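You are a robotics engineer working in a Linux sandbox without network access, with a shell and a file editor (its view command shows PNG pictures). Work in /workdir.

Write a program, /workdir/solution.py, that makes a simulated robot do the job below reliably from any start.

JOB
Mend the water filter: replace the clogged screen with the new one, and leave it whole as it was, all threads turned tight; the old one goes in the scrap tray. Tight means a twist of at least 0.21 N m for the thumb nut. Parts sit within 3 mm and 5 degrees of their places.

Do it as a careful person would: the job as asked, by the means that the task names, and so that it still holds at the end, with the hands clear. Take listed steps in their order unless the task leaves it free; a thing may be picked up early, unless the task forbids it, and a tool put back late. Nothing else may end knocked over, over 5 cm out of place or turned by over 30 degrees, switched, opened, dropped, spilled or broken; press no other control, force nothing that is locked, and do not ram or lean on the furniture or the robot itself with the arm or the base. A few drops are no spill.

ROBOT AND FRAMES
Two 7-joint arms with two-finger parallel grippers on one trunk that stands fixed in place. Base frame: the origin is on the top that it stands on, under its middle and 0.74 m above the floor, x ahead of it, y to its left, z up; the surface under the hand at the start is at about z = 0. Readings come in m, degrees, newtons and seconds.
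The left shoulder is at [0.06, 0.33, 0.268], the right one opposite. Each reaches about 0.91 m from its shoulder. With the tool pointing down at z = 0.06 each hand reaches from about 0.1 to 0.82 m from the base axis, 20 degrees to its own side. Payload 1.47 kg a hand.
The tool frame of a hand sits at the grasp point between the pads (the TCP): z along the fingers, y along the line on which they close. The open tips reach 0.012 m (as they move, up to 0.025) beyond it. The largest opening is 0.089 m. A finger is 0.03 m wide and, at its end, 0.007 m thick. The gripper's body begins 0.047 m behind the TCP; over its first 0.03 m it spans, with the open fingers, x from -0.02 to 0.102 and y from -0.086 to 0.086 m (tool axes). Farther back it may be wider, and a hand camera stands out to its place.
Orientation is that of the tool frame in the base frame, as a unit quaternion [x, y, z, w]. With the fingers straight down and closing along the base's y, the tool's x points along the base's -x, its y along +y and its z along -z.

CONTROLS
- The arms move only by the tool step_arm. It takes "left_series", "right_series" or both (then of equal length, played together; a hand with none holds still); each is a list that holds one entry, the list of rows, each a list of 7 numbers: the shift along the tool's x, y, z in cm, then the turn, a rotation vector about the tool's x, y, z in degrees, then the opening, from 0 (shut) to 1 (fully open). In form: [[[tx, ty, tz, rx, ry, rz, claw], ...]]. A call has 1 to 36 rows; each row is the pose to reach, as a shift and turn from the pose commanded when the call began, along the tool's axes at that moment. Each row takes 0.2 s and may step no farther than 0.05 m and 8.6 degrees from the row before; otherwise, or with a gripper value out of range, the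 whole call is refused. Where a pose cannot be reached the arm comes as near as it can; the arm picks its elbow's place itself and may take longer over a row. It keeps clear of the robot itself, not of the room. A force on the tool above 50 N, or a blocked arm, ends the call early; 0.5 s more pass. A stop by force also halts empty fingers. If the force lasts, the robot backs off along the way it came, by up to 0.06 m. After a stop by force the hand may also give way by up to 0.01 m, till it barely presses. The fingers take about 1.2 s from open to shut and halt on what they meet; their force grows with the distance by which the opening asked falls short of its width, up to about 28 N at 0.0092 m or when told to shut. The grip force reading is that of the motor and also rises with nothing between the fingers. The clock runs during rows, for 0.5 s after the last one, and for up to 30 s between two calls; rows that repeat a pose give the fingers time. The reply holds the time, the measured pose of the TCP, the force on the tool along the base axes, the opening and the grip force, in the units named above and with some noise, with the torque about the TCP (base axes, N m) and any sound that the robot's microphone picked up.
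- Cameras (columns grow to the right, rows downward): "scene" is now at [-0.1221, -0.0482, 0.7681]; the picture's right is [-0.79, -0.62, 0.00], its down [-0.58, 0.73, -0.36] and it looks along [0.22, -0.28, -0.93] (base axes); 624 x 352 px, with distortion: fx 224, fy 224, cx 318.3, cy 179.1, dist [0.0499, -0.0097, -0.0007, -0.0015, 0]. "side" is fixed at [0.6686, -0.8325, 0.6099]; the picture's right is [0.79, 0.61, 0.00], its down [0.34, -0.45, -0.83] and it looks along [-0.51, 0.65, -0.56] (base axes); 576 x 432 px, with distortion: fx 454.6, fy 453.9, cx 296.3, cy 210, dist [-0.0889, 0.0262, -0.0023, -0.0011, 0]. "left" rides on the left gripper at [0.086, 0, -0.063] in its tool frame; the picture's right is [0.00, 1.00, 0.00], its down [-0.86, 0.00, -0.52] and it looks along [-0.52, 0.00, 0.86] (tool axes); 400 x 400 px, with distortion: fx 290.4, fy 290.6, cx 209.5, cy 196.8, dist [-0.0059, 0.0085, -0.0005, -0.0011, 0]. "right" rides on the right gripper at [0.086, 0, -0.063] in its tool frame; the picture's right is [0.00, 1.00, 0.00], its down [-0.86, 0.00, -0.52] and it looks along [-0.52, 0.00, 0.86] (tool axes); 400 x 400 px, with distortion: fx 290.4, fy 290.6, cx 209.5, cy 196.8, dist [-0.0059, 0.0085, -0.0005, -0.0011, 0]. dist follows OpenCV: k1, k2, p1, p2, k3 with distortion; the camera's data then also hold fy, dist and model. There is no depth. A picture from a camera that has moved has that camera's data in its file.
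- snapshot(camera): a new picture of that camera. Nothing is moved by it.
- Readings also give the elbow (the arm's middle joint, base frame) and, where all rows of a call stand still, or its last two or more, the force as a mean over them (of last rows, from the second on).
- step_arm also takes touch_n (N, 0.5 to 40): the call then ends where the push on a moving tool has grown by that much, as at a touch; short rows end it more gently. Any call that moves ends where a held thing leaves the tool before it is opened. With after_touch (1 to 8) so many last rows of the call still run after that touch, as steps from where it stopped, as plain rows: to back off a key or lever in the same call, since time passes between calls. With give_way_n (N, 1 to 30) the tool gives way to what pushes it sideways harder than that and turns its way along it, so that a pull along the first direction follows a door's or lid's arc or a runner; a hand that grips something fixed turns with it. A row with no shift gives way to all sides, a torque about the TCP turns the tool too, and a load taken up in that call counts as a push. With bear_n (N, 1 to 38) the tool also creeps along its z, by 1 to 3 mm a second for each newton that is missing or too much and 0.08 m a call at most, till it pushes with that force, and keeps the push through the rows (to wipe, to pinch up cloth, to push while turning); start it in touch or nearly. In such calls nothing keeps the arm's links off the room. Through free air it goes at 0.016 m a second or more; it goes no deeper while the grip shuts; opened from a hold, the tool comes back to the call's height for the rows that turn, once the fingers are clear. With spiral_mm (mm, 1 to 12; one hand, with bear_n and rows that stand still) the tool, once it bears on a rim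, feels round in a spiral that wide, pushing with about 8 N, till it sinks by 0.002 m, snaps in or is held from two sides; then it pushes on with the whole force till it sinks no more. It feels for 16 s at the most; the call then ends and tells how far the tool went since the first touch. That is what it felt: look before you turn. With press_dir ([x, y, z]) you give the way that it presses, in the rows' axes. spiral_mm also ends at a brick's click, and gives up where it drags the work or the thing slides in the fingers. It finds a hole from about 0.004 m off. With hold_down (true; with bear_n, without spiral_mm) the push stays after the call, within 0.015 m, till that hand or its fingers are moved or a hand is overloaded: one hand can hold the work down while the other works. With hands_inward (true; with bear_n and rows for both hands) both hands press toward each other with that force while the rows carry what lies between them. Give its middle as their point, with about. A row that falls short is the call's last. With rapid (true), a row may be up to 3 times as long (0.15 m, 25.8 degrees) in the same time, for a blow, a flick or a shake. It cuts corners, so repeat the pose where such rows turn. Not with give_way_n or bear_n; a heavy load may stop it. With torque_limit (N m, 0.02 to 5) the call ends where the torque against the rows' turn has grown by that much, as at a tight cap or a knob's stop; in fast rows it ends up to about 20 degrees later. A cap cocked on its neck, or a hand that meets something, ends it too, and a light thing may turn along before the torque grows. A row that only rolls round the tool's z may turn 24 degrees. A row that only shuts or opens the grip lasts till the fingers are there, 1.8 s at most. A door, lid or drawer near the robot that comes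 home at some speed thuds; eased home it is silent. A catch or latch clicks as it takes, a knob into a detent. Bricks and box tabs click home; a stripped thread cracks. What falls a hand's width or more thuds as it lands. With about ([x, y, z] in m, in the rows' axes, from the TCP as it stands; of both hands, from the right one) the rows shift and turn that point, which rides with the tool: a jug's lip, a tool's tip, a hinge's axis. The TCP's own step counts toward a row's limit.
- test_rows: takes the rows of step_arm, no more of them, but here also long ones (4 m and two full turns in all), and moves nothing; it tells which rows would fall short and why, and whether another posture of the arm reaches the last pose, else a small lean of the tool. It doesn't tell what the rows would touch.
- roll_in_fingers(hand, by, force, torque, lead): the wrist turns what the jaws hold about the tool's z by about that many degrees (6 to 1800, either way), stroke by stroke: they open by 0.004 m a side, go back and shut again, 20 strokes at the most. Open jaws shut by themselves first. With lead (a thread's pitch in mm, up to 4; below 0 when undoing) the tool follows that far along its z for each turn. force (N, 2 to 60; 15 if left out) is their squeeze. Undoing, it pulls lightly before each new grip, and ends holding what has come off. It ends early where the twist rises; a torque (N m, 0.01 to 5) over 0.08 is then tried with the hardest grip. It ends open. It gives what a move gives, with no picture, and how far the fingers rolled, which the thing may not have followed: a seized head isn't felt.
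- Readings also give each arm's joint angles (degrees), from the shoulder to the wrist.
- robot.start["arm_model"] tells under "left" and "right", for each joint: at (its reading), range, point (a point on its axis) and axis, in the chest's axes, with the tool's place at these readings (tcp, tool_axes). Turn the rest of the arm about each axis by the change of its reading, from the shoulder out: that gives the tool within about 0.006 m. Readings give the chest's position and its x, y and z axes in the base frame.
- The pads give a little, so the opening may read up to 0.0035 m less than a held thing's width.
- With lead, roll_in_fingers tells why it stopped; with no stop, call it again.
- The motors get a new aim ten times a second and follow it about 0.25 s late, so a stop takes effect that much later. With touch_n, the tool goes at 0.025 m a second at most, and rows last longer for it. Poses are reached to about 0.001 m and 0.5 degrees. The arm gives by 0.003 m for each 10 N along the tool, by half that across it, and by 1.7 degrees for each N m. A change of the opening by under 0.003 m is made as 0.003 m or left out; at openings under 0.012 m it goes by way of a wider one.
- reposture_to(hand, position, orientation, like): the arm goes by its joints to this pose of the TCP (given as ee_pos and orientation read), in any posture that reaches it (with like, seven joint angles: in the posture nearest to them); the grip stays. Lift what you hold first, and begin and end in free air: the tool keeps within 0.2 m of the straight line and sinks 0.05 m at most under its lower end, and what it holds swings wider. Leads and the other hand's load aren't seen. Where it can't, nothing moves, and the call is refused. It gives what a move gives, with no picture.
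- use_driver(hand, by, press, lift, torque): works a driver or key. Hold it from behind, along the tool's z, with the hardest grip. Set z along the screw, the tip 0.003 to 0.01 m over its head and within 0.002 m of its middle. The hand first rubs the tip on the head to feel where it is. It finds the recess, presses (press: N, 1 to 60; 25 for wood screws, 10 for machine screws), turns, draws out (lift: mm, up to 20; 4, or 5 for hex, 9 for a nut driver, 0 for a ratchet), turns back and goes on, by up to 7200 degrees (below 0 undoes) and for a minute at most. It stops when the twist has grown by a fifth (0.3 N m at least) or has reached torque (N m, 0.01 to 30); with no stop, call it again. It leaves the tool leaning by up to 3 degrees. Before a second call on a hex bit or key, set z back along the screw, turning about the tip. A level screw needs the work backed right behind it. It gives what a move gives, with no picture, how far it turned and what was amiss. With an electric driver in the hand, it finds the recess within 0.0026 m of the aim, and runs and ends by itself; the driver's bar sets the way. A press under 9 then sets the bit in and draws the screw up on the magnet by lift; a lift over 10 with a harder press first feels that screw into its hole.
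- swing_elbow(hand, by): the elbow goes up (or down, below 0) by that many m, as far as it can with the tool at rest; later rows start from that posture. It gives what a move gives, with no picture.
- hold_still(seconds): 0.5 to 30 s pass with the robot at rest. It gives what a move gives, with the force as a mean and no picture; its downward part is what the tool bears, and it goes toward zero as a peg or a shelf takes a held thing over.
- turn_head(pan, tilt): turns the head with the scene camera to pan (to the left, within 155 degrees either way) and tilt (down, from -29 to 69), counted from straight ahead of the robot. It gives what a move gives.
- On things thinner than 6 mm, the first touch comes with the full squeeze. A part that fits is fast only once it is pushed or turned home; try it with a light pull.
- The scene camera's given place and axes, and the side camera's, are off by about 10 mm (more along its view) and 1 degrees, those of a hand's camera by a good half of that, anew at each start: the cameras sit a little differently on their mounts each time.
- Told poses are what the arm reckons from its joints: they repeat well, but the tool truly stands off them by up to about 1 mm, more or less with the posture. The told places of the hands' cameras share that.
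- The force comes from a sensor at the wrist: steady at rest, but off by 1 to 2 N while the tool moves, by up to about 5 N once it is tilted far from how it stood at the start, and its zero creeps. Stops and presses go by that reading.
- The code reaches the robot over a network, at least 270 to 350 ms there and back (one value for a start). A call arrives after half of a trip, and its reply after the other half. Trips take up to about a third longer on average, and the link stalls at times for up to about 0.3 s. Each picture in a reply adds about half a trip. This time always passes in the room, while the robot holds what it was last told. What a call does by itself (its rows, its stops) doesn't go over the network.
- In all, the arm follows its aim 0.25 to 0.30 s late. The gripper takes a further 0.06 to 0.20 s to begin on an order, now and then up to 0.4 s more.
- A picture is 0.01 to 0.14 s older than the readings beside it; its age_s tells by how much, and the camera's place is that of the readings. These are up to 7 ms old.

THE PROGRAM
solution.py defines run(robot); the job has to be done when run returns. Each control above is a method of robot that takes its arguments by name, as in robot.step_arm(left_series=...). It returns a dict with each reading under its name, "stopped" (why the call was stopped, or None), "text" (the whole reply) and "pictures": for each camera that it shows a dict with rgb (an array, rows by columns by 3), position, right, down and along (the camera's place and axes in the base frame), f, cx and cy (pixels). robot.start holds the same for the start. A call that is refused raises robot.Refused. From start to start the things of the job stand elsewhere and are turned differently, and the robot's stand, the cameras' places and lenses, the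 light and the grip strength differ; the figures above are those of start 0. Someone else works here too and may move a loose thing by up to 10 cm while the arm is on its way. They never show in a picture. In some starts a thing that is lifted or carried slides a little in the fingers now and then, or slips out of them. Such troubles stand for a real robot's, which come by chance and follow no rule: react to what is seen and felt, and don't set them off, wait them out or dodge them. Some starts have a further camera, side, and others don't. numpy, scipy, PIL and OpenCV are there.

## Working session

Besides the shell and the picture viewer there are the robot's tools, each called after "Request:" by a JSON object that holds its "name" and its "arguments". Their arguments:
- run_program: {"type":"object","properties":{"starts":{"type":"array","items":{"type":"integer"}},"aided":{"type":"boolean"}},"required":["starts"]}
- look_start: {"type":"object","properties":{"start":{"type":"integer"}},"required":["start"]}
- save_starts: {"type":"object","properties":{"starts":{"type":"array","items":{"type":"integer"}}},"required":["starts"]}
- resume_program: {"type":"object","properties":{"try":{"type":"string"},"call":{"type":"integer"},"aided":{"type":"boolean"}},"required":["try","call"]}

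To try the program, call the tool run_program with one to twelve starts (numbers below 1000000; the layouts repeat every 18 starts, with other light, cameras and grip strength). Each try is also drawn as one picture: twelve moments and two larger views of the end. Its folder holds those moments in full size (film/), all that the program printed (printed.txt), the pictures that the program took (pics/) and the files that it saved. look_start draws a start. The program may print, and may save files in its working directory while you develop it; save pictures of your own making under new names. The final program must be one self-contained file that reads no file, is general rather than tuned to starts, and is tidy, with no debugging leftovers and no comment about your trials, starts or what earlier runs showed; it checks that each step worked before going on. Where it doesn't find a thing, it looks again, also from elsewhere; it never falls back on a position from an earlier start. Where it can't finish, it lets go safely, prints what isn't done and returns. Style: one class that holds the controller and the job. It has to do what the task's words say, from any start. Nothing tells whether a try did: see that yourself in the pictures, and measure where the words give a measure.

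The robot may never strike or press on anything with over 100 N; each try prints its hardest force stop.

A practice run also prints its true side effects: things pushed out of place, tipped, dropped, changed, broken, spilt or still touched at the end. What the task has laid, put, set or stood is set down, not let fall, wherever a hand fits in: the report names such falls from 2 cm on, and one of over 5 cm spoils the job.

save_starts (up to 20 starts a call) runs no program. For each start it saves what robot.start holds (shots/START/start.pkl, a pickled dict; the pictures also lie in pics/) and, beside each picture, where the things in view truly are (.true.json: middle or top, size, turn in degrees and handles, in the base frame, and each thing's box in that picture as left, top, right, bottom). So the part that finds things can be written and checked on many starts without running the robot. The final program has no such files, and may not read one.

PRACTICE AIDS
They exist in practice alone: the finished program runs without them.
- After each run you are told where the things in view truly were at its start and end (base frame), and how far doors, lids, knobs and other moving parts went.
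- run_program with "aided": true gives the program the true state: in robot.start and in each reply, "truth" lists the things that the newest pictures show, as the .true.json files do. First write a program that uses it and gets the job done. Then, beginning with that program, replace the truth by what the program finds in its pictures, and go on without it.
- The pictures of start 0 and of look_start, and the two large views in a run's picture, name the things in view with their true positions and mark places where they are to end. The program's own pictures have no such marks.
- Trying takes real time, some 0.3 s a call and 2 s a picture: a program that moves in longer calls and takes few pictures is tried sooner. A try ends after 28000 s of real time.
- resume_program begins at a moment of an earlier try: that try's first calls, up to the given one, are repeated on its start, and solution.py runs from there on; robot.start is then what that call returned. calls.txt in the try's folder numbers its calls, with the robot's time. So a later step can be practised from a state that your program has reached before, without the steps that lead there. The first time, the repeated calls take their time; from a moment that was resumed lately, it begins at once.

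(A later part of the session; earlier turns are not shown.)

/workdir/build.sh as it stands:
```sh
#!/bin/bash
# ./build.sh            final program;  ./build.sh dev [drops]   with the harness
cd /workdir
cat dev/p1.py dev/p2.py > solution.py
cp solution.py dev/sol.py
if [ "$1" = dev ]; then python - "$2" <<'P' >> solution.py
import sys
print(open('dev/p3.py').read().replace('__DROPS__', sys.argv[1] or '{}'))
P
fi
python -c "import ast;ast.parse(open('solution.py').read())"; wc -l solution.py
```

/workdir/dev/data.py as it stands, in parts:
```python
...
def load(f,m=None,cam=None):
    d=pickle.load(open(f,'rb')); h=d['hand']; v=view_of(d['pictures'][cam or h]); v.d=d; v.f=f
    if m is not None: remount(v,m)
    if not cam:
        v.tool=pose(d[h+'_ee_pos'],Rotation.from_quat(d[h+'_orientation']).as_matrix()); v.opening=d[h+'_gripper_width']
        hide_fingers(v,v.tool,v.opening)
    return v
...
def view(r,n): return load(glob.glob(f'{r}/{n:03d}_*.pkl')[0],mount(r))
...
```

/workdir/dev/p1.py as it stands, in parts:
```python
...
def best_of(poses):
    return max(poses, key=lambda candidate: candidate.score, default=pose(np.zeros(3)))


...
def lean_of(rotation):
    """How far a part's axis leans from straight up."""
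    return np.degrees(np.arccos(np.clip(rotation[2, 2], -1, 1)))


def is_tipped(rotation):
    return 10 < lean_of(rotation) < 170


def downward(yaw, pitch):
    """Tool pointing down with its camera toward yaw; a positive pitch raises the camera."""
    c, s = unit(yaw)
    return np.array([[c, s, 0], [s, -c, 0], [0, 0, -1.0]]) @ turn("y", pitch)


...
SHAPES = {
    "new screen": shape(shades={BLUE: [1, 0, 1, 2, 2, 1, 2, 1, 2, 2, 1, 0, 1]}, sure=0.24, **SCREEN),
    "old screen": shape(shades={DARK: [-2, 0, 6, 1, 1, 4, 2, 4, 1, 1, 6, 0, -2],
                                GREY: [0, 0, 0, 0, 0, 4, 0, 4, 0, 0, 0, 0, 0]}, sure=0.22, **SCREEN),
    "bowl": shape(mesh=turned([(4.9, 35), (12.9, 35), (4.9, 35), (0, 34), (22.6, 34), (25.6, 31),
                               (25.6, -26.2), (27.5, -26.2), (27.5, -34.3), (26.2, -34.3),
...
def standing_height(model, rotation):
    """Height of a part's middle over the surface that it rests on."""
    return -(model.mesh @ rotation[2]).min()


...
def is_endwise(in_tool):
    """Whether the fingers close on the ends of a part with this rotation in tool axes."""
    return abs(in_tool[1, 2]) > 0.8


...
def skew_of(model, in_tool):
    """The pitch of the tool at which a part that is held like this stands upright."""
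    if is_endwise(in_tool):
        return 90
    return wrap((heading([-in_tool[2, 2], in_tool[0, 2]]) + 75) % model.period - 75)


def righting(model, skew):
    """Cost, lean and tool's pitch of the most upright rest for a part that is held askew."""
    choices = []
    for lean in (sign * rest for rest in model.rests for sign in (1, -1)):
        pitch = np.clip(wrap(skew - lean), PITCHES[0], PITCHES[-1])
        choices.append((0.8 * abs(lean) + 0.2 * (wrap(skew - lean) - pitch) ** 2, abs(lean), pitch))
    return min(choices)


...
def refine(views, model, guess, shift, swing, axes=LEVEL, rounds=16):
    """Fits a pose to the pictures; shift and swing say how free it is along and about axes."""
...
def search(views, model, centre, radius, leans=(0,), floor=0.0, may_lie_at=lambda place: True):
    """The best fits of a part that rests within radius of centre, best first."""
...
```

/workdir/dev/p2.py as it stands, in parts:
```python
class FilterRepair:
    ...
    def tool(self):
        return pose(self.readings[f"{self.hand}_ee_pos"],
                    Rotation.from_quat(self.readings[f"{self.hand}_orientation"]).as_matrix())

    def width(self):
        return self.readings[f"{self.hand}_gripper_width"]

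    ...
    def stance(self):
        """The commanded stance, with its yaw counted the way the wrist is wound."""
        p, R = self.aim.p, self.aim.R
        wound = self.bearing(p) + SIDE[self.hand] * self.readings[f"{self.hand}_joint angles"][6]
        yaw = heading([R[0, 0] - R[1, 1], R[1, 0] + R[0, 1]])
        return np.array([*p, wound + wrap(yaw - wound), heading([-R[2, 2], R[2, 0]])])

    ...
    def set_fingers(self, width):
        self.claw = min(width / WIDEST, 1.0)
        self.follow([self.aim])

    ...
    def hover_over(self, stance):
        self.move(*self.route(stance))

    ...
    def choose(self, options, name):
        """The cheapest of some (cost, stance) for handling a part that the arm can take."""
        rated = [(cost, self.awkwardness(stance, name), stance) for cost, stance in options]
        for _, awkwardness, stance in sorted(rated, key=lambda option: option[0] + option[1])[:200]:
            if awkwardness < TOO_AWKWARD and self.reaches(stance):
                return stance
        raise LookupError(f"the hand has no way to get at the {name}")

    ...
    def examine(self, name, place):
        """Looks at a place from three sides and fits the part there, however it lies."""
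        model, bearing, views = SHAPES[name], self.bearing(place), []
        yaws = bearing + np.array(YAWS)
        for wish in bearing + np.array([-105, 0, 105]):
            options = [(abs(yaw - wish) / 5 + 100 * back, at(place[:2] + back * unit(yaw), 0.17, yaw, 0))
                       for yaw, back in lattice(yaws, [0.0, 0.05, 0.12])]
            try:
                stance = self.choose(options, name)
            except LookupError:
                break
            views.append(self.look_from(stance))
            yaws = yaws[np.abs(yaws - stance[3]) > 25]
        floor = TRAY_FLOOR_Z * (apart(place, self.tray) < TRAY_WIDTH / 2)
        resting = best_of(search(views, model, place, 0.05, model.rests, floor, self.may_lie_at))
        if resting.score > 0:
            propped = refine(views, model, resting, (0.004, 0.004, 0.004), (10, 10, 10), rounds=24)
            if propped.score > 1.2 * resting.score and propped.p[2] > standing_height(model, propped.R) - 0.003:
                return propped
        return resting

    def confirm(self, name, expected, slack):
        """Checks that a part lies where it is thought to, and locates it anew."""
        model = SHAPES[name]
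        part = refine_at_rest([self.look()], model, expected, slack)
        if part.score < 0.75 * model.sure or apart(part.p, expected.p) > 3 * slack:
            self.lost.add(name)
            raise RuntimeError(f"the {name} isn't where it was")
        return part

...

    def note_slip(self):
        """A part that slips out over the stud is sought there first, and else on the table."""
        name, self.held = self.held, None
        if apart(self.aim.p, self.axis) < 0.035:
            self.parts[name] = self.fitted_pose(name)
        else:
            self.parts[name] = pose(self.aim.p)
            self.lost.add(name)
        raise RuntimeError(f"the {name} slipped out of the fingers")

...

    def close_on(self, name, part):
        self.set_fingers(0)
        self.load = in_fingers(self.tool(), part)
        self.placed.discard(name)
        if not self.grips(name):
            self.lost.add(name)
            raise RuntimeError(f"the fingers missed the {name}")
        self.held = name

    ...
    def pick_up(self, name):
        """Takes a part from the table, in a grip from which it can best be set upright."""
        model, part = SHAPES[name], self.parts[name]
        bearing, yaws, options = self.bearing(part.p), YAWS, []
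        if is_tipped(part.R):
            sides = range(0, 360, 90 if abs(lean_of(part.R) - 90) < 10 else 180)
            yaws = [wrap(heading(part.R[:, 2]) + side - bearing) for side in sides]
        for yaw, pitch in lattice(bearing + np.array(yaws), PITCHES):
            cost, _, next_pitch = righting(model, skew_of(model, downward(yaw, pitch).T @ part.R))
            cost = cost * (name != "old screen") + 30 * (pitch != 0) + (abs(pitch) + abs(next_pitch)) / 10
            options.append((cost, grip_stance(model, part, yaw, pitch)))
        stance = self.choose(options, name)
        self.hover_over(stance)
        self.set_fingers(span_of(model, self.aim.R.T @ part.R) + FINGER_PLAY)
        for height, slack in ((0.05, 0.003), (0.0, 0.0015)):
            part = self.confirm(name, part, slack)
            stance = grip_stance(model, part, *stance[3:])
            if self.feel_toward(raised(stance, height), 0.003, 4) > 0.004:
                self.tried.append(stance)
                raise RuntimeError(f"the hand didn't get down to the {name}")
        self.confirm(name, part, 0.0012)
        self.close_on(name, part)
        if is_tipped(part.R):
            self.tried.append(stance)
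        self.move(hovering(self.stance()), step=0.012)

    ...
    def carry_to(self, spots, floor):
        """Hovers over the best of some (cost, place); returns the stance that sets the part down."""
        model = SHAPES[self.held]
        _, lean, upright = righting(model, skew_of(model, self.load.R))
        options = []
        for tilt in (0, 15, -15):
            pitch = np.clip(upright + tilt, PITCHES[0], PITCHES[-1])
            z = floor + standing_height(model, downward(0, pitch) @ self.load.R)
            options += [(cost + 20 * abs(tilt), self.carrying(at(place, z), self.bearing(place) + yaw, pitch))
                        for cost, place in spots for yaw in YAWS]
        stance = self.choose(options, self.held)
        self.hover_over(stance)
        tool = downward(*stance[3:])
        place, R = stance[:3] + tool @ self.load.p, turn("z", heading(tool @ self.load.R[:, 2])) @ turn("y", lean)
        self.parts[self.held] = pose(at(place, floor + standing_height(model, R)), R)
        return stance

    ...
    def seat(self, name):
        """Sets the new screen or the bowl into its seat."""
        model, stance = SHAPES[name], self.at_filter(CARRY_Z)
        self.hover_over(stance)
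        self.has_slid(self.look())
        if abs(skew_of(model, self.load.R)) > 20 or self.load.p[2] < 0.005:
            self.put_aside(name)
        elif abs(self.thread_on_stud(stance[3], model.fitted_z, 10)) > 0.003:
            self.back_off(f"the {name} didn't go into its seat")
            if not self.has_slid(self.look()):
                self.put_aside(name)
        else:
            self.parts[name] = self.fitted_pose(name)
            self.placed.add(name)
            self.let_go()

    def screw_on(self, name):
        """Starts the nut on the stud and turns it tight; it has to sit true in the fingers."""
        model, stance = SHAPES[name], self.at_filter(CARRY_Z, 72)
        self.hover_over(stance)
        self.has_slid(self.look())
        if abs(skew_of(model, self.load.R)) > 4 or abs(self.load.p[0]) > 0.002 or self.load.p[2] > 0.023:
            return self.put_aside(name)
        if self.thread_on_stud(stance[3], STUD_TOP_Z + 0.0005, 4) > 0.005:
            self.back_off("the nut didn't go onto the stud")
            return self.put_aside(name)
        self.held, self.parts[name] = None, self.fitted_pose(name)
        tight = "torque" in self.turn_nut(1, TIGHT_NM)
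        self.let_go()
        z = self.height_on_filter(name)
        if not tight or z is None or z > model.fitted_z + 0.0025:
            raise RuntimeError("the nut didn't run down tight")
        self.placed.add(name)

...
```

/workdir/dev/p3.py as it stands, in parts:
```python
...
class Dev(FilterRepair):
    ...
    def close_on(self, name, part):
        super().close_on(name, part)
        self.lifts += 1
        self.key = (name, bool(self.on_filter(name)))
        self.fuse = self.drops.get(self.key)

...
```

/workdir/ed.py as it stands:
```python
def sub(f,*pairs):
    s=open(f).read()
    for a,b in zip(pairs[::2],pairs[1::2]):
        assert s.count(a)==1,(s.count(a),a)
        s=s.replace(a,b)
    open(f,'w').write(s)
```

View /tmp/m.png

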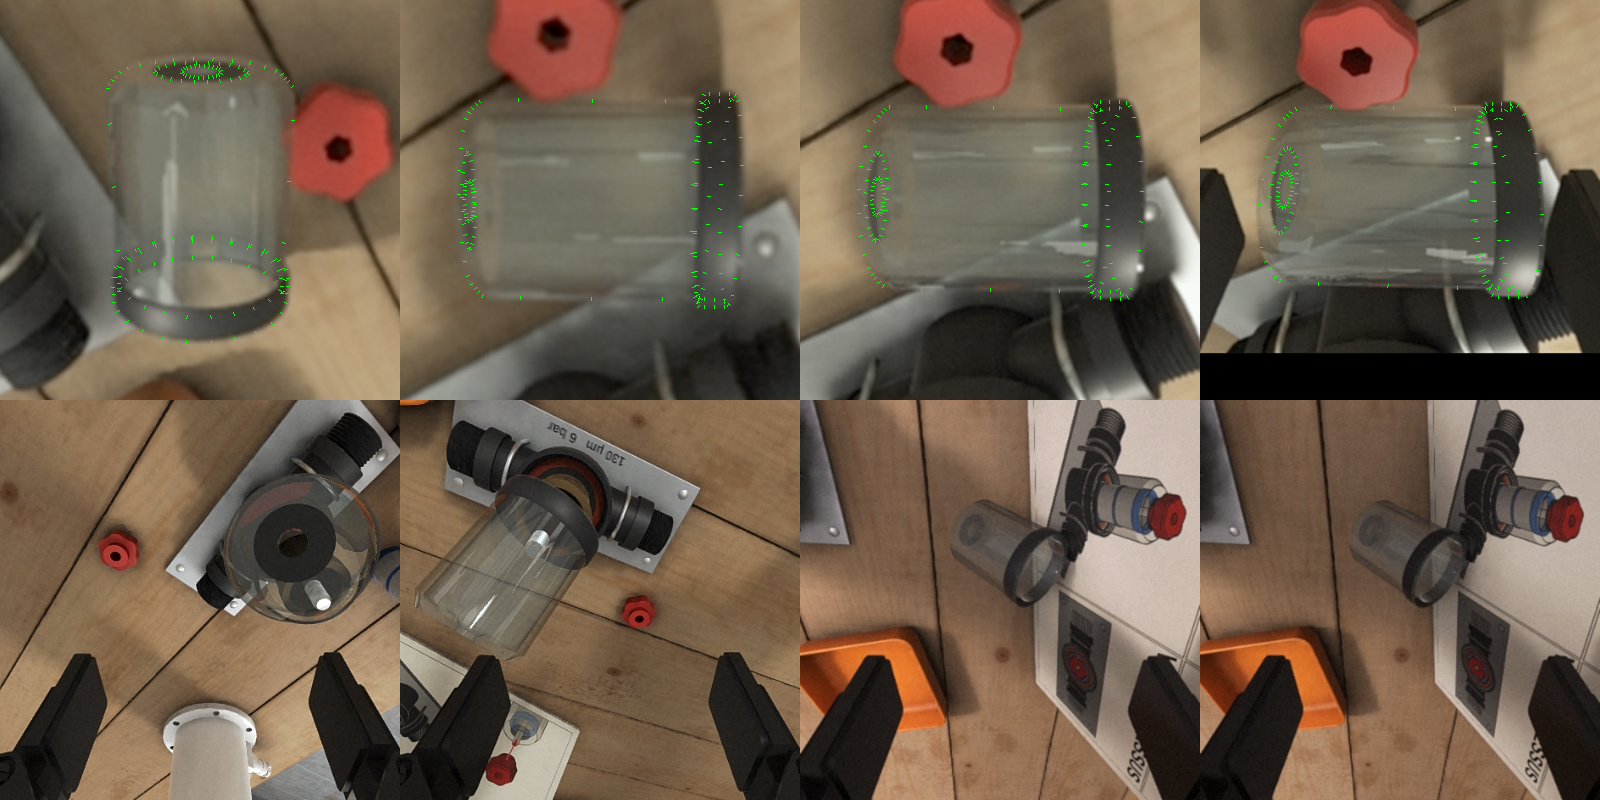

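```bash
cd /workdir && python - <<'E'
from ed import sub
sub('dev/p1.py','''    if is_endwise(in_tool):
        return 90
''','',
'''def righting(model, skew):
''','''def righting(model, in_tool):
''',
'''    choices = []
    for lean in (sign''','''    if is_endwise(in_tool):
        return 90, 90, 0
    skew, choices = skew_of(model, in_tool), []
    for lean in (sign''')
sub('dev/p2.py','righting(model, skew_of(model, downward(yaw, pitch).T @ part.R))','righting(model, downward(yaw, pitch).T @ part.R)',
'righting(model, skew_of(model, self.load.R))','righting(model, self.load.R)',
'if abs(skew_of(model, self.load.R)) > 20 or','if is_askew(model, self.load.R, 20) or',
'if abs(skew_of(model, self.load.R)) > 4 or','if is_askew(model, self.load.R, 4) or',
'part.score < 0.75 * model.sure or apart','part.score < 0.6 * model.sure or apart',
'''        stance = self.choose(options, name)
        self.hover_over(stance)
        self.set_fingers(span''','''        stance = self.choose(options, name)
        self.tried.append(stance)
        self.hover_over(stance)
        self.set_fingers(span''',
'''                self.tried.append(stance)
                raise RuntimeError(f"the hand didn't''','''                raise RuntimeError(f"the hand didn't''',
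'''        if is_tipped(part.R):
            self.tried.append(stance)
''','',
'''        resting = best_of(search(views, model, place, 0.05, model.rests, floor, self.may_lie_at))
        if resting.score > 0:
            propped = refine(views, model, resting, (0.004, 0.004, 0.004), (10, 10, 10), rounds=24)
            if propped.score > 1.2 * resting.score and propped.p[2] > standing_height(model, propped.R) - 0.003:
                return propped
        return resting
''','''        resting, leaning = (best_of(search(views, model, place, 0.05, leans, floor, self.may_lie_at))
                            for leans in (model.rests, (30, 60, 120, 150)))
        loose = [refine(views, model, guess, (0.003, 0.003, 0.003), (8, 8, 8), rounds=24)
                 for guess in (resting, leaning) if guess.score > 0]
        propped = best_of(part for part in loose if part.p[2] > standing_height(model, part.R) - 0.003)
        return propped if propped.score > 1.2 * resting.score else resting
''')
sub('dev/p1.py','''def righting(''','''def is_askew(model, in_tool, degrees):
    return is_endwise(in_tool) or abs(skew_of(model, in_tool)) > degrees


def righting(''')
sub('dev/p3.py','''    def close_on(''','''    def note_slip(self):
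        print("  SLIP", self.held, self.key, f"after {self.readings['clock'] - self.t0:.1f} s at", self.stance() * [1000, 1000, 1000, 1, 1], "from", self.p0 * 1000, self.readings.get("stopped"), self.width())
        super().note_slip()

    def close_on(''','''        self.lifts += 1
''','''        self.lifts += 1
        self.t0, self.p0 = self.readings["clock"], self.aim.p
''')
E
./build.sh dev; cat > /tmp/a.py <<'E'
import sys; sys.path.insert(0,'dev')
from data import *
r='runs/020_start4'; model=SHAPES['bowl']
views=[view(r,n) for n in (20,21,22)]; print([v.tool.p for v in views])
place=np.array([0.417,-0.097]); t=time.time()
resting, leaning = (best_of(search(views, model, place, 0.05, leans, 0)) for leans in (model.rests, (30, 60, 120, 150)))
loose = [refine(views, model, guess, (0.003, 0.003, 0.003), (8, 8, 8), rounds=24) for guess in (resting, leaning) if guess.score > 0]
for g in [resting,leaning]+loose: print(g.p,lean_of(g.R),g.score)
print(time.time()-t)
E
python /tmp/a.py
```

```text
1356 solution.py
[array([ 0.4255, -0.0965,  0.1704]), array([ 0.4241, -0.0954,  0.1704]), array([ 0.425 , -0.097 ,  0.1702])]
[ 0.4150319  -0.09374703  0.02727413] 91.0 0.11661838207526641
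[ 0.41666917 -0.09117792  0.04116974] 59.999999999999986 0.14623668840374918
[ 0.41754891 -0.09185647  0.03399144] 72.74808212417437 0.125558248596195
[ 0.41663451 -0.08904595  0.04422579] 60.763124032860574 0.15560819532657041
13.407617092132568
```

Request:
{"name": "run_program", "arguments": {"starts": [3000,3001,3002,3003,3004,3005,3006,3007,3008,3009,3010,3014], "aided": true}}

```text
start 3000: the program ran to its end; ended at 715 s after 134 calls; force stops 0; side effects: none; picture: runs/021_start3000/film.png
truly, at the start (base frame, m): new screen middle [0.35, -0.129, 0.031], turned 33.0 degrees; filter bowl middle [0.24, -0.163, 0.083], turned -45.0 degrees; thumb nut middle [0.24, -0.163, 0.128], turned -45.0 degrees; clogged screen middle [0.24, -0.163, 0.079], turned -45.0 degrees; scrap tray top [0.301, -0.323, 0.004], turned -67.0 degrees; leaflet middle [0.485, 0.045, 0.133], turned -53.0 degrees; scrap tray middle [0.301, -0.323, 0.015], turned -67.0 degrees
truly, at the end (base frame, m): new screen middle [0.241, -0.162, 0.079], turned 40.0 degrees; filter bowl middle [0.241, -0.162, 0.083], turned -44.0 degrees; thumb nut middle [0.24, -0.163, 0.128], turned -71.0 degrees; clogged screen middle [0.3, -0.326, 0.035], turned -87.0 degrees; scrap tray top [0.301, -0.323, 0.004], turned -67.0 degrees; scrap tray middle [0.301, -0.323, 0.015], turned -67.0 degrees; leaflet middle [0.485, 0.045, 0.133], turned -53.0 degrees

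start 3001: the program ran to its end; ended at 876 s after 188 calls; force stops 0; side effects: none; picture: runs/021_start3001/film.png
truly, at the start (base frame, m): new screen middle [0.217, 0.003, 0.031], turned -127.0 degrees; filter bowl middle [0.24, -0.233, 0.083], turned -45.0 degrees; thumb nut middle [0.24, -0.233, 0.128], turned -45.0 degrees; clogged screen middle [0.24, -0.233, 0.079], turned -45.0 degrees; scrap tray top [0.271, -0.409, 0.004], turned -11.0 degrees; leaflet middle [0.469, 0.022, 0.133], turned -37.0 degrees; scrap tray middle [0.271, -0.409, 0.015], turned -11.0 degrees
truly, at the end (base frame, m): new screen middle [0.241, -0.234, 0.079], turned -164.0 degrees; filter bowl middle [0.241, -0.233, 0.083], turned -77.0 degrees; thumb nut middle [0.24, -0.233, 0.128], turned -87.0 degrees; clogged screen middle [0.277, -0.413, 0.035], turned -95.0 degrees; scrap tray top [0.271, -0.409, 0.004], turned -11.0 degrees; scrap tray middle [0.271, -0.409, 0.015], turned -11.0 degrees; leaflet middle [0.469, 0.022, 0.133], turned -37.0 degrees

start 3002: the program ran to its end; ended at 760 s after 140 calls; force stops 0; side effects: none; picture: runs/021_start3002/film.png
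truly, at the start (base frame, m): new screen middle [0.174, 0.017, 0.031], turned -39.0 degrees; filter bowl middle [0.24, -0.163, 0.083], turned -45.0 degrees; thumb nut middle [0.24, -0.163, 0.128], turned -45.0 degrees; clogged screen middle [0.24, -0.163, 0.079], turned -45.0 degrees; scrap tray top [0.378, -0.293, 0.004], turned -72.0 degrees; leaflet middle [0.456, -0.067, 0.133], turned -47.0 degrees; scrap tray middle [0.378, -0.293, 0.015], turned -72.0 degrees
truly, at the end (base frame, m): new screen middle [0.24, -0.162, 0.079], turned -67.0 degrees; filter bowl middle [0.241, -0.162, 0.083], turned -175.0 degrees; thumb nut middle [0.24, -0.163, 0.128], turned -89.0 degrees; clogged screen middle [0.385, -0.295, 0.035], turned -81.0 degrees; scrap tray top [0.378, -0.293, 0.004], turned -72.0 degrees; leaflet middle [0.456, -0.067, 0.133], turned -47.0 degrees; scrap tray middle [0.378, -0.293, 0.015], turned -72.0 degrees

start 3003: the program ran to its end; ended at 784 s after 154 calls; force stops 0; side effects: none; picture: runs/021_start3003/film.png
truly, at the start (base frame, m): new screen middle [0.095, 0.15, 0.031], turned 21.0 degrees; filter bowl middle [0.205, 0.065, 0.083], turned -90.0 degrees; thumb nut middle [0.205, 0.065, 0.128], turned -90.0 degrees; clogged screen middle [0.205, 0.065, 0.079], turned -90.0 degrees; scrap tray top [0.198, -0.194, 0.004], turned -92.0 degrees; leaflet middle [0.496, 0.118, 0.133], turned -75.0 degrees; scrap tray middle [0.198, -0.194, 0.015], turned -92.0 degrees
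truly, at the end (base frame, m): new screen middle [0.205, 0.064, 0.079], turned 14.0 degrees; filter bowl middle [0.205, 0.064, 0.083], turned -83.0 degrees; thumb nut middle [0.205, 0.065, 0.128], turned -134.0 degrees; clogged screen middle [0.197, -0.197, 0.035], turned -104.0 degrees; scrap tray top [0.198, -0.194, 0.004], turned -92.0 degrees; leaflet middle [0.496, 0.118, 0.133], turned -75.0 degrees; scrap tray middle [0.198, -0.194, 0.015], turned -92.0 degrees

start 3004: the program ran to its end; ended at 707 s after 133 calls; force stops 0; side effects: none; picture: runs/021_start3004/film.png
truly, at the start (base frame, m): new screen middle [0.309, 0.258, 0.031], turned 149.0 degrees; filter bowl middle [0.205, 0.065, 0.083], turned -90.0 degrees; thumb nut middle [0.205, 0.065, 0.128], turned -90.0 degrees; clogged screen middle [0.205, 0.065, 0.079], turned -90.0 degrees; scrap tray top [0.175, -0.141, 0.004], turned -61.0 degrees; leaflet middle [0.525, 0.117, 0.133], turned -77.0 degrees
truly, at the end (base frame, m): new screen middle [0.206, 0.065, 0.079], turned 104.0 degrees; filter bowl middle [0.206, 0.064, 0.083], turned -90.0 degrees; thumb nut middle [0.205, 0.065, 0.128], turned -129.0 degrees; clogged screen middle [0.174, -0.145, 0.035], turned -105.0 degrees; scrap tray top [0.175, -0.141, 0.004], turned -61.0 degrees; scrap tray middle [0.175, -0.141, 0.015], turned -61.0 degrees; leaflet middle [0.525, 0.117, 0.133], turned -77.0 degrees

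start 3005: the program ran to its end; ended at 728 s after 135 calls; force stops 0; side effects: none; picture: runs/021_start3005/film.png
truly, at the start (base frame, m): new screen middle [0.064, 0.089, 0.031], turned -166.0 degrees; filter bowl middle [0.205, 0.065, 0.083], turned -90.0 degrees; thumb nut middle [0.205, 0.065, 0.128], turned -90.0 degrees; clogged screen middle [0.205, 0.065, 0.079], turned -90.0 degrees; scrap tray top [0.146, -0.096, 0.004], turned -113.0 degrees; leaflet middle [0.526, 0.147, 0.133], turned -82.0 degrees; scrap tray middle [0.146, -0.096, 0.015], turned -113.0 degrees
truly, at the end (base frame, m): new screen middle [0.206, 0.065, 0.079], turned 86.0 degrees; filter bowl middle [0.205, 0.064, 0.083], turned -90.0 degrees; thumb nut middle [0.205, 0.065, 0.128], turned -135.0 degrees; clogged screen middle [0.146, -0.099, 0.035], turned -107.0 degrees; scrap tray top [0.146, -0.096, 0.004], turned -113.0 degrees; scrap tray middle [0.146, -0.096, 0.015], turned -113.0 degrees; leaflet middle [0.526, 0.147, 0.133], turned -82.0 degrees

start 3006: the program ran to its end; ended at 1160 s after 360 calls; force stops 0; side effects: none; picture: runs/021_start3006/film.png
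truly, at the start (base frame, m): new screen middle [0.248, -0.092, 0.031], turned -126.0 degrees; filter bowl middle [0.24, -0.233, 0.083], turned -45.0 degrees; thumb nut middle [0.24, -0.233, 0.128], turned -45.0 degrees; clogged screen middle [0.24, -0.233, 0.079], turned -45.0 degrees; scrap tray top [0.441, -0.352, 0.004], turned -61.0 degrees; leaflet middle [0.364, 0.064, 0.133], turned -35.0 degrees; scrap tray middle [0.441, -0.352, 0.015], turned -61.0 degrees
truly, at the end (base frame, m): new screen middle [0.248, -0.092, 0.031], turned -126.0 degrees; filter bowl middle [0.247, -0.254, 0.126], turned -76.0 degrees; thumb nut middle [0.351, -0.173, 0.01], turned -153.0 degrees; clogged screen middle [0.238, -0.229, 0.081], turned -44.0 degrees; scrap tray top [0.441, -0.352, 0.004], turned -61.0 degrees; scrap tray middle [0.441, -0.352, 0.015], turned -61.0 degrees

start 3007: the program ran to its end; ended at 523 s after 106 calls; force stops 0; side effects: none; picture: runs/021_start3007/film.png
truly, at the start (base frame, m): new screen middle [0.082, 0.121, 0.031], turned -163.0 degrees; filter bowl middle [0.205, 0.165, 0.083], turned -90.0 degrees; thumb nut middle [0.205, 0.165, 0.128], turned -90.0 degrees; clogged screen middle [0.205, 0.165, 0.079], turned -90.0 degrees; scrap tray top [0.177, -0.018, 0.004], turned -82.0 degrees; leaflet middle [0.486, 0.127, 0.133], turned -79.0 degrees; scrap tray middle [0.177, -0.018, 0.015], turned -82.0 degrees
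truly, at the end (base frame, m): new screen middle [0.082, 0.121, 0.031], turned -163.0 degrees; filter bowl middle [0.26, 0.422, 0.027], turned -67.0 degrees; thumb nut middle [0.324, 0.092, 0.01], turned 154.0 degrees; clogged screen middle [0.205, 0.166, 0.079], turned -92.0 degrees; scrap tray top [0.177, -0.018, 0.004], turned -82.0 degrees; leaflet middle [0.486, 0.127, 0.133], turned -79.0 degrees

start 3008: the program ran to its end; ended at 710 s after 133 calls; force stops 0; side effects: none; picture: runs/021_start3008/film.png
truly, at the start (base frame, m): new screen middle [0.095, 0.086, 0.031], turned -38.0 degrees; filter bowl middle [0.205, 0.065, 0.083], turned -90.0 degrees; thumb nut middle [0.205, 0.065, 0.128], turned -90.0 degrees; clogged screen middle [0.205, 0.065, 0.079], turned -90.0 degrees; scrap tray top [0.117, -0.168, 0.004], turned -111.0 degrees; leaflet middle [0.545, 0.022, 0.133], turned -95.0 degrees; scrap tray middle [0.117, -0.168, 0.015], turned -111.0 degrees
truly, at the end (base frame, m): new screen middle [0.205, 0.064, 0.079], turned -138.0 degrees; filter bowl middle [0.205, 0.064, 0.083], turned -91.0 degrees; thumb nut middle [0.205, 0.065, 0.128], turned -133.0 degrees; clogged screen middle [0.116, -0.172, 0.035], turned -82.0 degrees; scrap tray top [0.117, -0.168, 0.004], turned -111.0 degrees; scrap tray middle [0.117, -0.168, 0.015], turned -111.0 degrees; leaflet middle [0.545, 0.022, 0.133], turned -95.0 degrees

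start 3009: the program ran to its end; ended at 720 s after 138 calls; force stops 0; side effects: none; picture: runs/021_start3009/film.png
truly, at the start (base frame, m): new screen middle [0.181, 0.216, 0.031], turned 137.0 degrees; filter bowl middle [0.205, 0.065, 0.083], turned -90.0 degrees; thumb nut middle [0.205, 0.065, 0.128], turned -90.0 degrees; clogged screen middle [0.205, 0.065, 0.079], turned -90.0 degrees; scrap tray top [0.233, -0.144, 0.004], turned -55.0 degrees; leaflet middle [0.54, 0.099, 0.133], turned -79.0 degrees
truly, at the end (base frame, m): new screen middle [0.205, 0.065, 0.079], turned 119.0 degrees; filter bowl middle [0.206, 0.064, 0.083], turned -90.0 degrees; thumb nut middle [0.205, 0.065, 0.128], turned -131.0 degrees; clogged screen middle [0.234, -0.149, 0.035], turned -99.0 degrees; scrap tray top [0.233, -0.144, 0.004], turned -55.0 degrees; scrap tray middle [0.233, -0.144, 0.015], turned -55.0 degrees; leaflet middle [0.54, 0.099, 0.133], turned -79.0 degrees

start 3010: the program ran to its end; ended at 764 s after 155 calls; force stops 0; side effects: none; picture: runs/021_start3010/film.png
truly, at the start (base frame, m): new screen middle [0.091, -0.066, 0.031], turned -67.0 degrees; filter bowl middle [0.24, -0.163, 0.083], turned -45.0 degrees; thumb nut middle [0.24, -0.163, 0.128], turned -45.0 degrees; clogged screen middle [0.24, -0.163, 0.079], turned -45.0 degrees; scrap tray top [0.443, -0.311, 0.004], turned -32.0 degrees; leaflet middle [0.462, 0.018, 0.133], turned -38.0 degrees; scrap tray middle [0.443, -0.311, 0.015], turned -32.0 degrees
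truly, at the end (base frame, m): new screen middle [0.241, -0.163, 0.079], turned -60.0 degrees; filter bowl middle [0.241, -0.162, 0.083], turned -45.0 degrees; thumb nut middle [0.24, -0.163, 0.128], turned -90.0 degrees; clogged screen middle [0.448, -0.311, 0.035], turned -85.0 degrees; scrap tray top [0.443, -0.311, 0.004], turned -32.0 degrees; leaflet middle [0.462, 0.018, 0.133], turned -38.0 degrees; scrap tray middle [0.443, -0.311, 0.015], turned -32.0 degrees

start 3014: the program ran to its end; ended at 721 s after 135 calls; force stops 0; side effects: none; picture: runs/021_start3014/film.png
truly, at the start (base frame, m): new screen middle [0.087, 0.029, 0.031], turned 9.0 degrees; filter bowl middle [0.205, 0.065, 0.083], turned -90.0 degrees; thumb nut middle [0.205, 0.065, 0.128], turned -90.0 degrees; clogged screen middle [0.205, 0.065, 0.079], turned -90.0 degrees; scrap tray top [0.153, -0.113, 0.004], turned -65.0 degrees; leaflet middle [0.522, -0.048, 0.133], turned -109.0 degrees
truly, at the end (base frame, m): new screen middle [0.205, 0.064, 0.079], turned -73.0 degrees; filter bowl middle [0.206, 0.064, 0.083], turned -90.0 degrees; thumb nut middle [0.205, 0.065, 0.128], turned -129.0 degrees; clogged screen middle [0.152, -0.116, 0.035], turned -98.0 degrees; scrap tray top [0.153, -0.113, 0.004], turned -65.0 degrees; scrap tray middle [0.153, -0.113, 0.015], turned -65.0 degrees; leaflet middle [0.522, -0.048, 0.133], turned -109.0 degrees
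```

```bash
cd /workdir && cat log.sh log2.sh build.sh drops.sh && wc -l dev/p1.py dev/p2.py dev/p3.py && ls runs | tail -30 && grep -H "SLIP\|SLID" runs/021_*/printed.txt | cut -c1-250
```

```text
#!/bin/bash
for d in "$@"; do echo "== $d"; grep -v '^ *$' runs/$d/printed.txt | sed 's/stopped in row [0-9]* (\w* hand): //; s/force on the tool changed by as much as was asked[^(]*/touch /; s/  */ /g' | cut -c1-220; done
#!/bin/bash
./log.sh "$1" | grep -v 'choose.* 170\. \| confirm.*moved 0\.[0-9]$\| held \|^ *[0-9.]* \[.*\(touch (\|bear_n\)\| turn \| height \| threaded\| mount' | sed "s/{'name': '[a-z ]*', 'centre': //; s/, 'size'.*'tilt'/ tilt/; s/, 'foot_top.*//" | cut -c1-150
#!/bin/bash
# ./build.sh            final program;  ./build.sh dev [drops]   with the harness
cd /workdir
cat dev/p1.py dev/p2.py > solution.py
cp solution.py dev/sol.py
if [ "$1" = dev ]; then python - "$2" <<'P' >> solution.py
import sys
print(open('dev/p3.py').read().replace('__DROPS__', sys.argv[1] or '{}'))
P
fi
python -c "import ast;ast.parse(open('solution.py').read())"; wc -l solution.py
#!/bin/bash
./build.sh dev 'lambda rng: {("nut", bool(rng.integers(2))): rng.uniform(0.03,0.3), ("bowl", bool(rng.integers(2))): rng.uniform(0.03,0.3), ("old screen", True): rng.uniform(0.05,0.27), ("new screen", False): rng.uniform(0.03,0.3)}'
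  598 dev/p1.py
  605 dev/p2.py
  152 dev/p3.py
 1355 total
015_start2031
015_start2033
016_start2030
017_start2024
017_start2030
018_start2024
019_start0
019_start1
019_start12
019_start17
019_start2
019_start8
020_start1
020_start12
020_start17
020_start3
020_start4
020_start8
021_start3000
021_start3001
021_start3002
021_start3003
021_start3004
021_start3005
021_start3006
021_start3007
021_start3008
021_start3009
021_start3010
021_start3014
runs/021_start3001/printed.txt:  SLID 23 bowl [-0.5 -0.  20. ] -0 -> [ 7.5  0.  56. ] -41 | true [11.7  0.3 43.8] tilt 28 pitch 1
runs/021_start3001/printed.txt:  SLID 24 bowl [ 7.5  0.  56. ] -41 -> [12.2  0.  43.3] -28 | true [13.1  0.5 43.6] tilt 2 pitch -31
runs/021_start3001/printed.txt:  SLIP bowl ('bowl', False) after 1.9 s at [204.1 -81.2 120.   60.1   0. ] from [204.  -81.1  54.3] stopped in row 6 (right hand): the held thing left the tool; the commanded pose is now the measured one 0.0397
runs/021_start3001/printed.txt:  SLID 38 bowl [ 0.4 -0.  20.4] 0 -> [ 0.7  0.  26.1] 0 | true [ 0.9 -0.5 26.4] tilt 0 pitch -0
runs/021_start3002/printed.txt:  SLID 9 nut [ 0.2 -0.  18.5] 0 -> [-0.8 -0.  25.3] 2 | true [-0.8  0.3 23.8] tilt 1 pitch 0
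runs/021_start3005/printed.txt:  SLID 23 bowl [-0.2  0.  19.9] -0 -> [-0.1 -0.  23.7] 0 | true [ 1.4 -0.1 23.2] tilt 1 pitch 0
runs/021_start3006/printed.txt:  SLIP bowl ('bowl', True) after 7.9 s at [ 258.2 -281.9  210.6    3.2   -0.1] from [ 240.1 -233.7  102.5] stopped in row 6 (right hand): the held thing left the tool; the commanded pose is now the measured one 0.0283
runs/021_start3007/printed.txt:  SLID 9 nut [ 0.2 -0.  19. ] -0 -> [-0.6  0.  24.1] -3 | true [ 0.1  0.6 22.4] tilt 2 pitch -0
runs/021_start3007/printed.txt:  SLIP bowl ('bowl', True) after 4.8 s at [203.7 164.3 185.3 -49.    0. ] from [203.1 164.7 102.7] stopped in row 7 (left hand): the held thing left the tool; the commanded pose is now the measured one 0.0295
runs/021_start3007/printed.txt:  SLID 12 bowl [-0.2  0.  19.7] 0 -> [-33.8  -0.   41.6] -20 | true [-0.1  0.9 -0.5] tilt 6 pitch 0
runs/021_start3007/printed.txt:  SLID 13 bowl [-33.8  -0.   41.6] -20 -> [-23.4  -0.   61. ] -35 | true [ 0.5  0.4 -0.2] tilt 26 pitch -20
runs/021_start3007/printed.txt:  SLID 15 bowl [-23.4  -0.   61. ] -35 -> [-33.2   0.   44.2] -107 | true [ 2.2  0.1 -0.2] tilt 40 pitch -30
runs/021_start3007/printed.txt:  SLID 16 bowl [-33.2   0.   44.2] -107 -> [-8.9 -0.  60.3] -171 | true [ 1.9  1.  -0.2] tilt 27 pitch -17
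runs/021_start3007/printed.txt:  SLID 19 bowl [-8.9 -0.  60.3] -171 -> [-15.7   0.   66.9] -163 | true [3.1 0.1 9.1] tilt 9 pitch 9
runs/021_start3007/printed.txt:  SLIP bowl ('bowl', True) after 175.3 s at [330.7 452.2 160.7  24.4  16.7] from [204.4 164.3 102.5] stopped in row 10 (left hand): the held thing left the tool; the commanded pose is now the measured one 0.0205
runs/021_start3009/printed.txt:  SLID 9 nut [ 0.3 -0.  18.5] 0 -> [-0.8 -0.  15.3] 0 | true [-0.4 -0.4 14.6] tilt 1 pitch 0
runs/021_start3010/printed.txt:  SLID 9 nut [ 0.4  0.  18.5] -0 -> [-0.7 -0.  16. ] 3 | true [-0.9 -0.5 15.2] tilt 1 pitch -0
runs/021_start3014/printed.txt:  SLID 27 nut [ 0.1  0.  18. ] -0 -> [-1.4 -0.  16.4] 1 | true [-0.1  0.2 15.5] tilt 0 pitch -0
```

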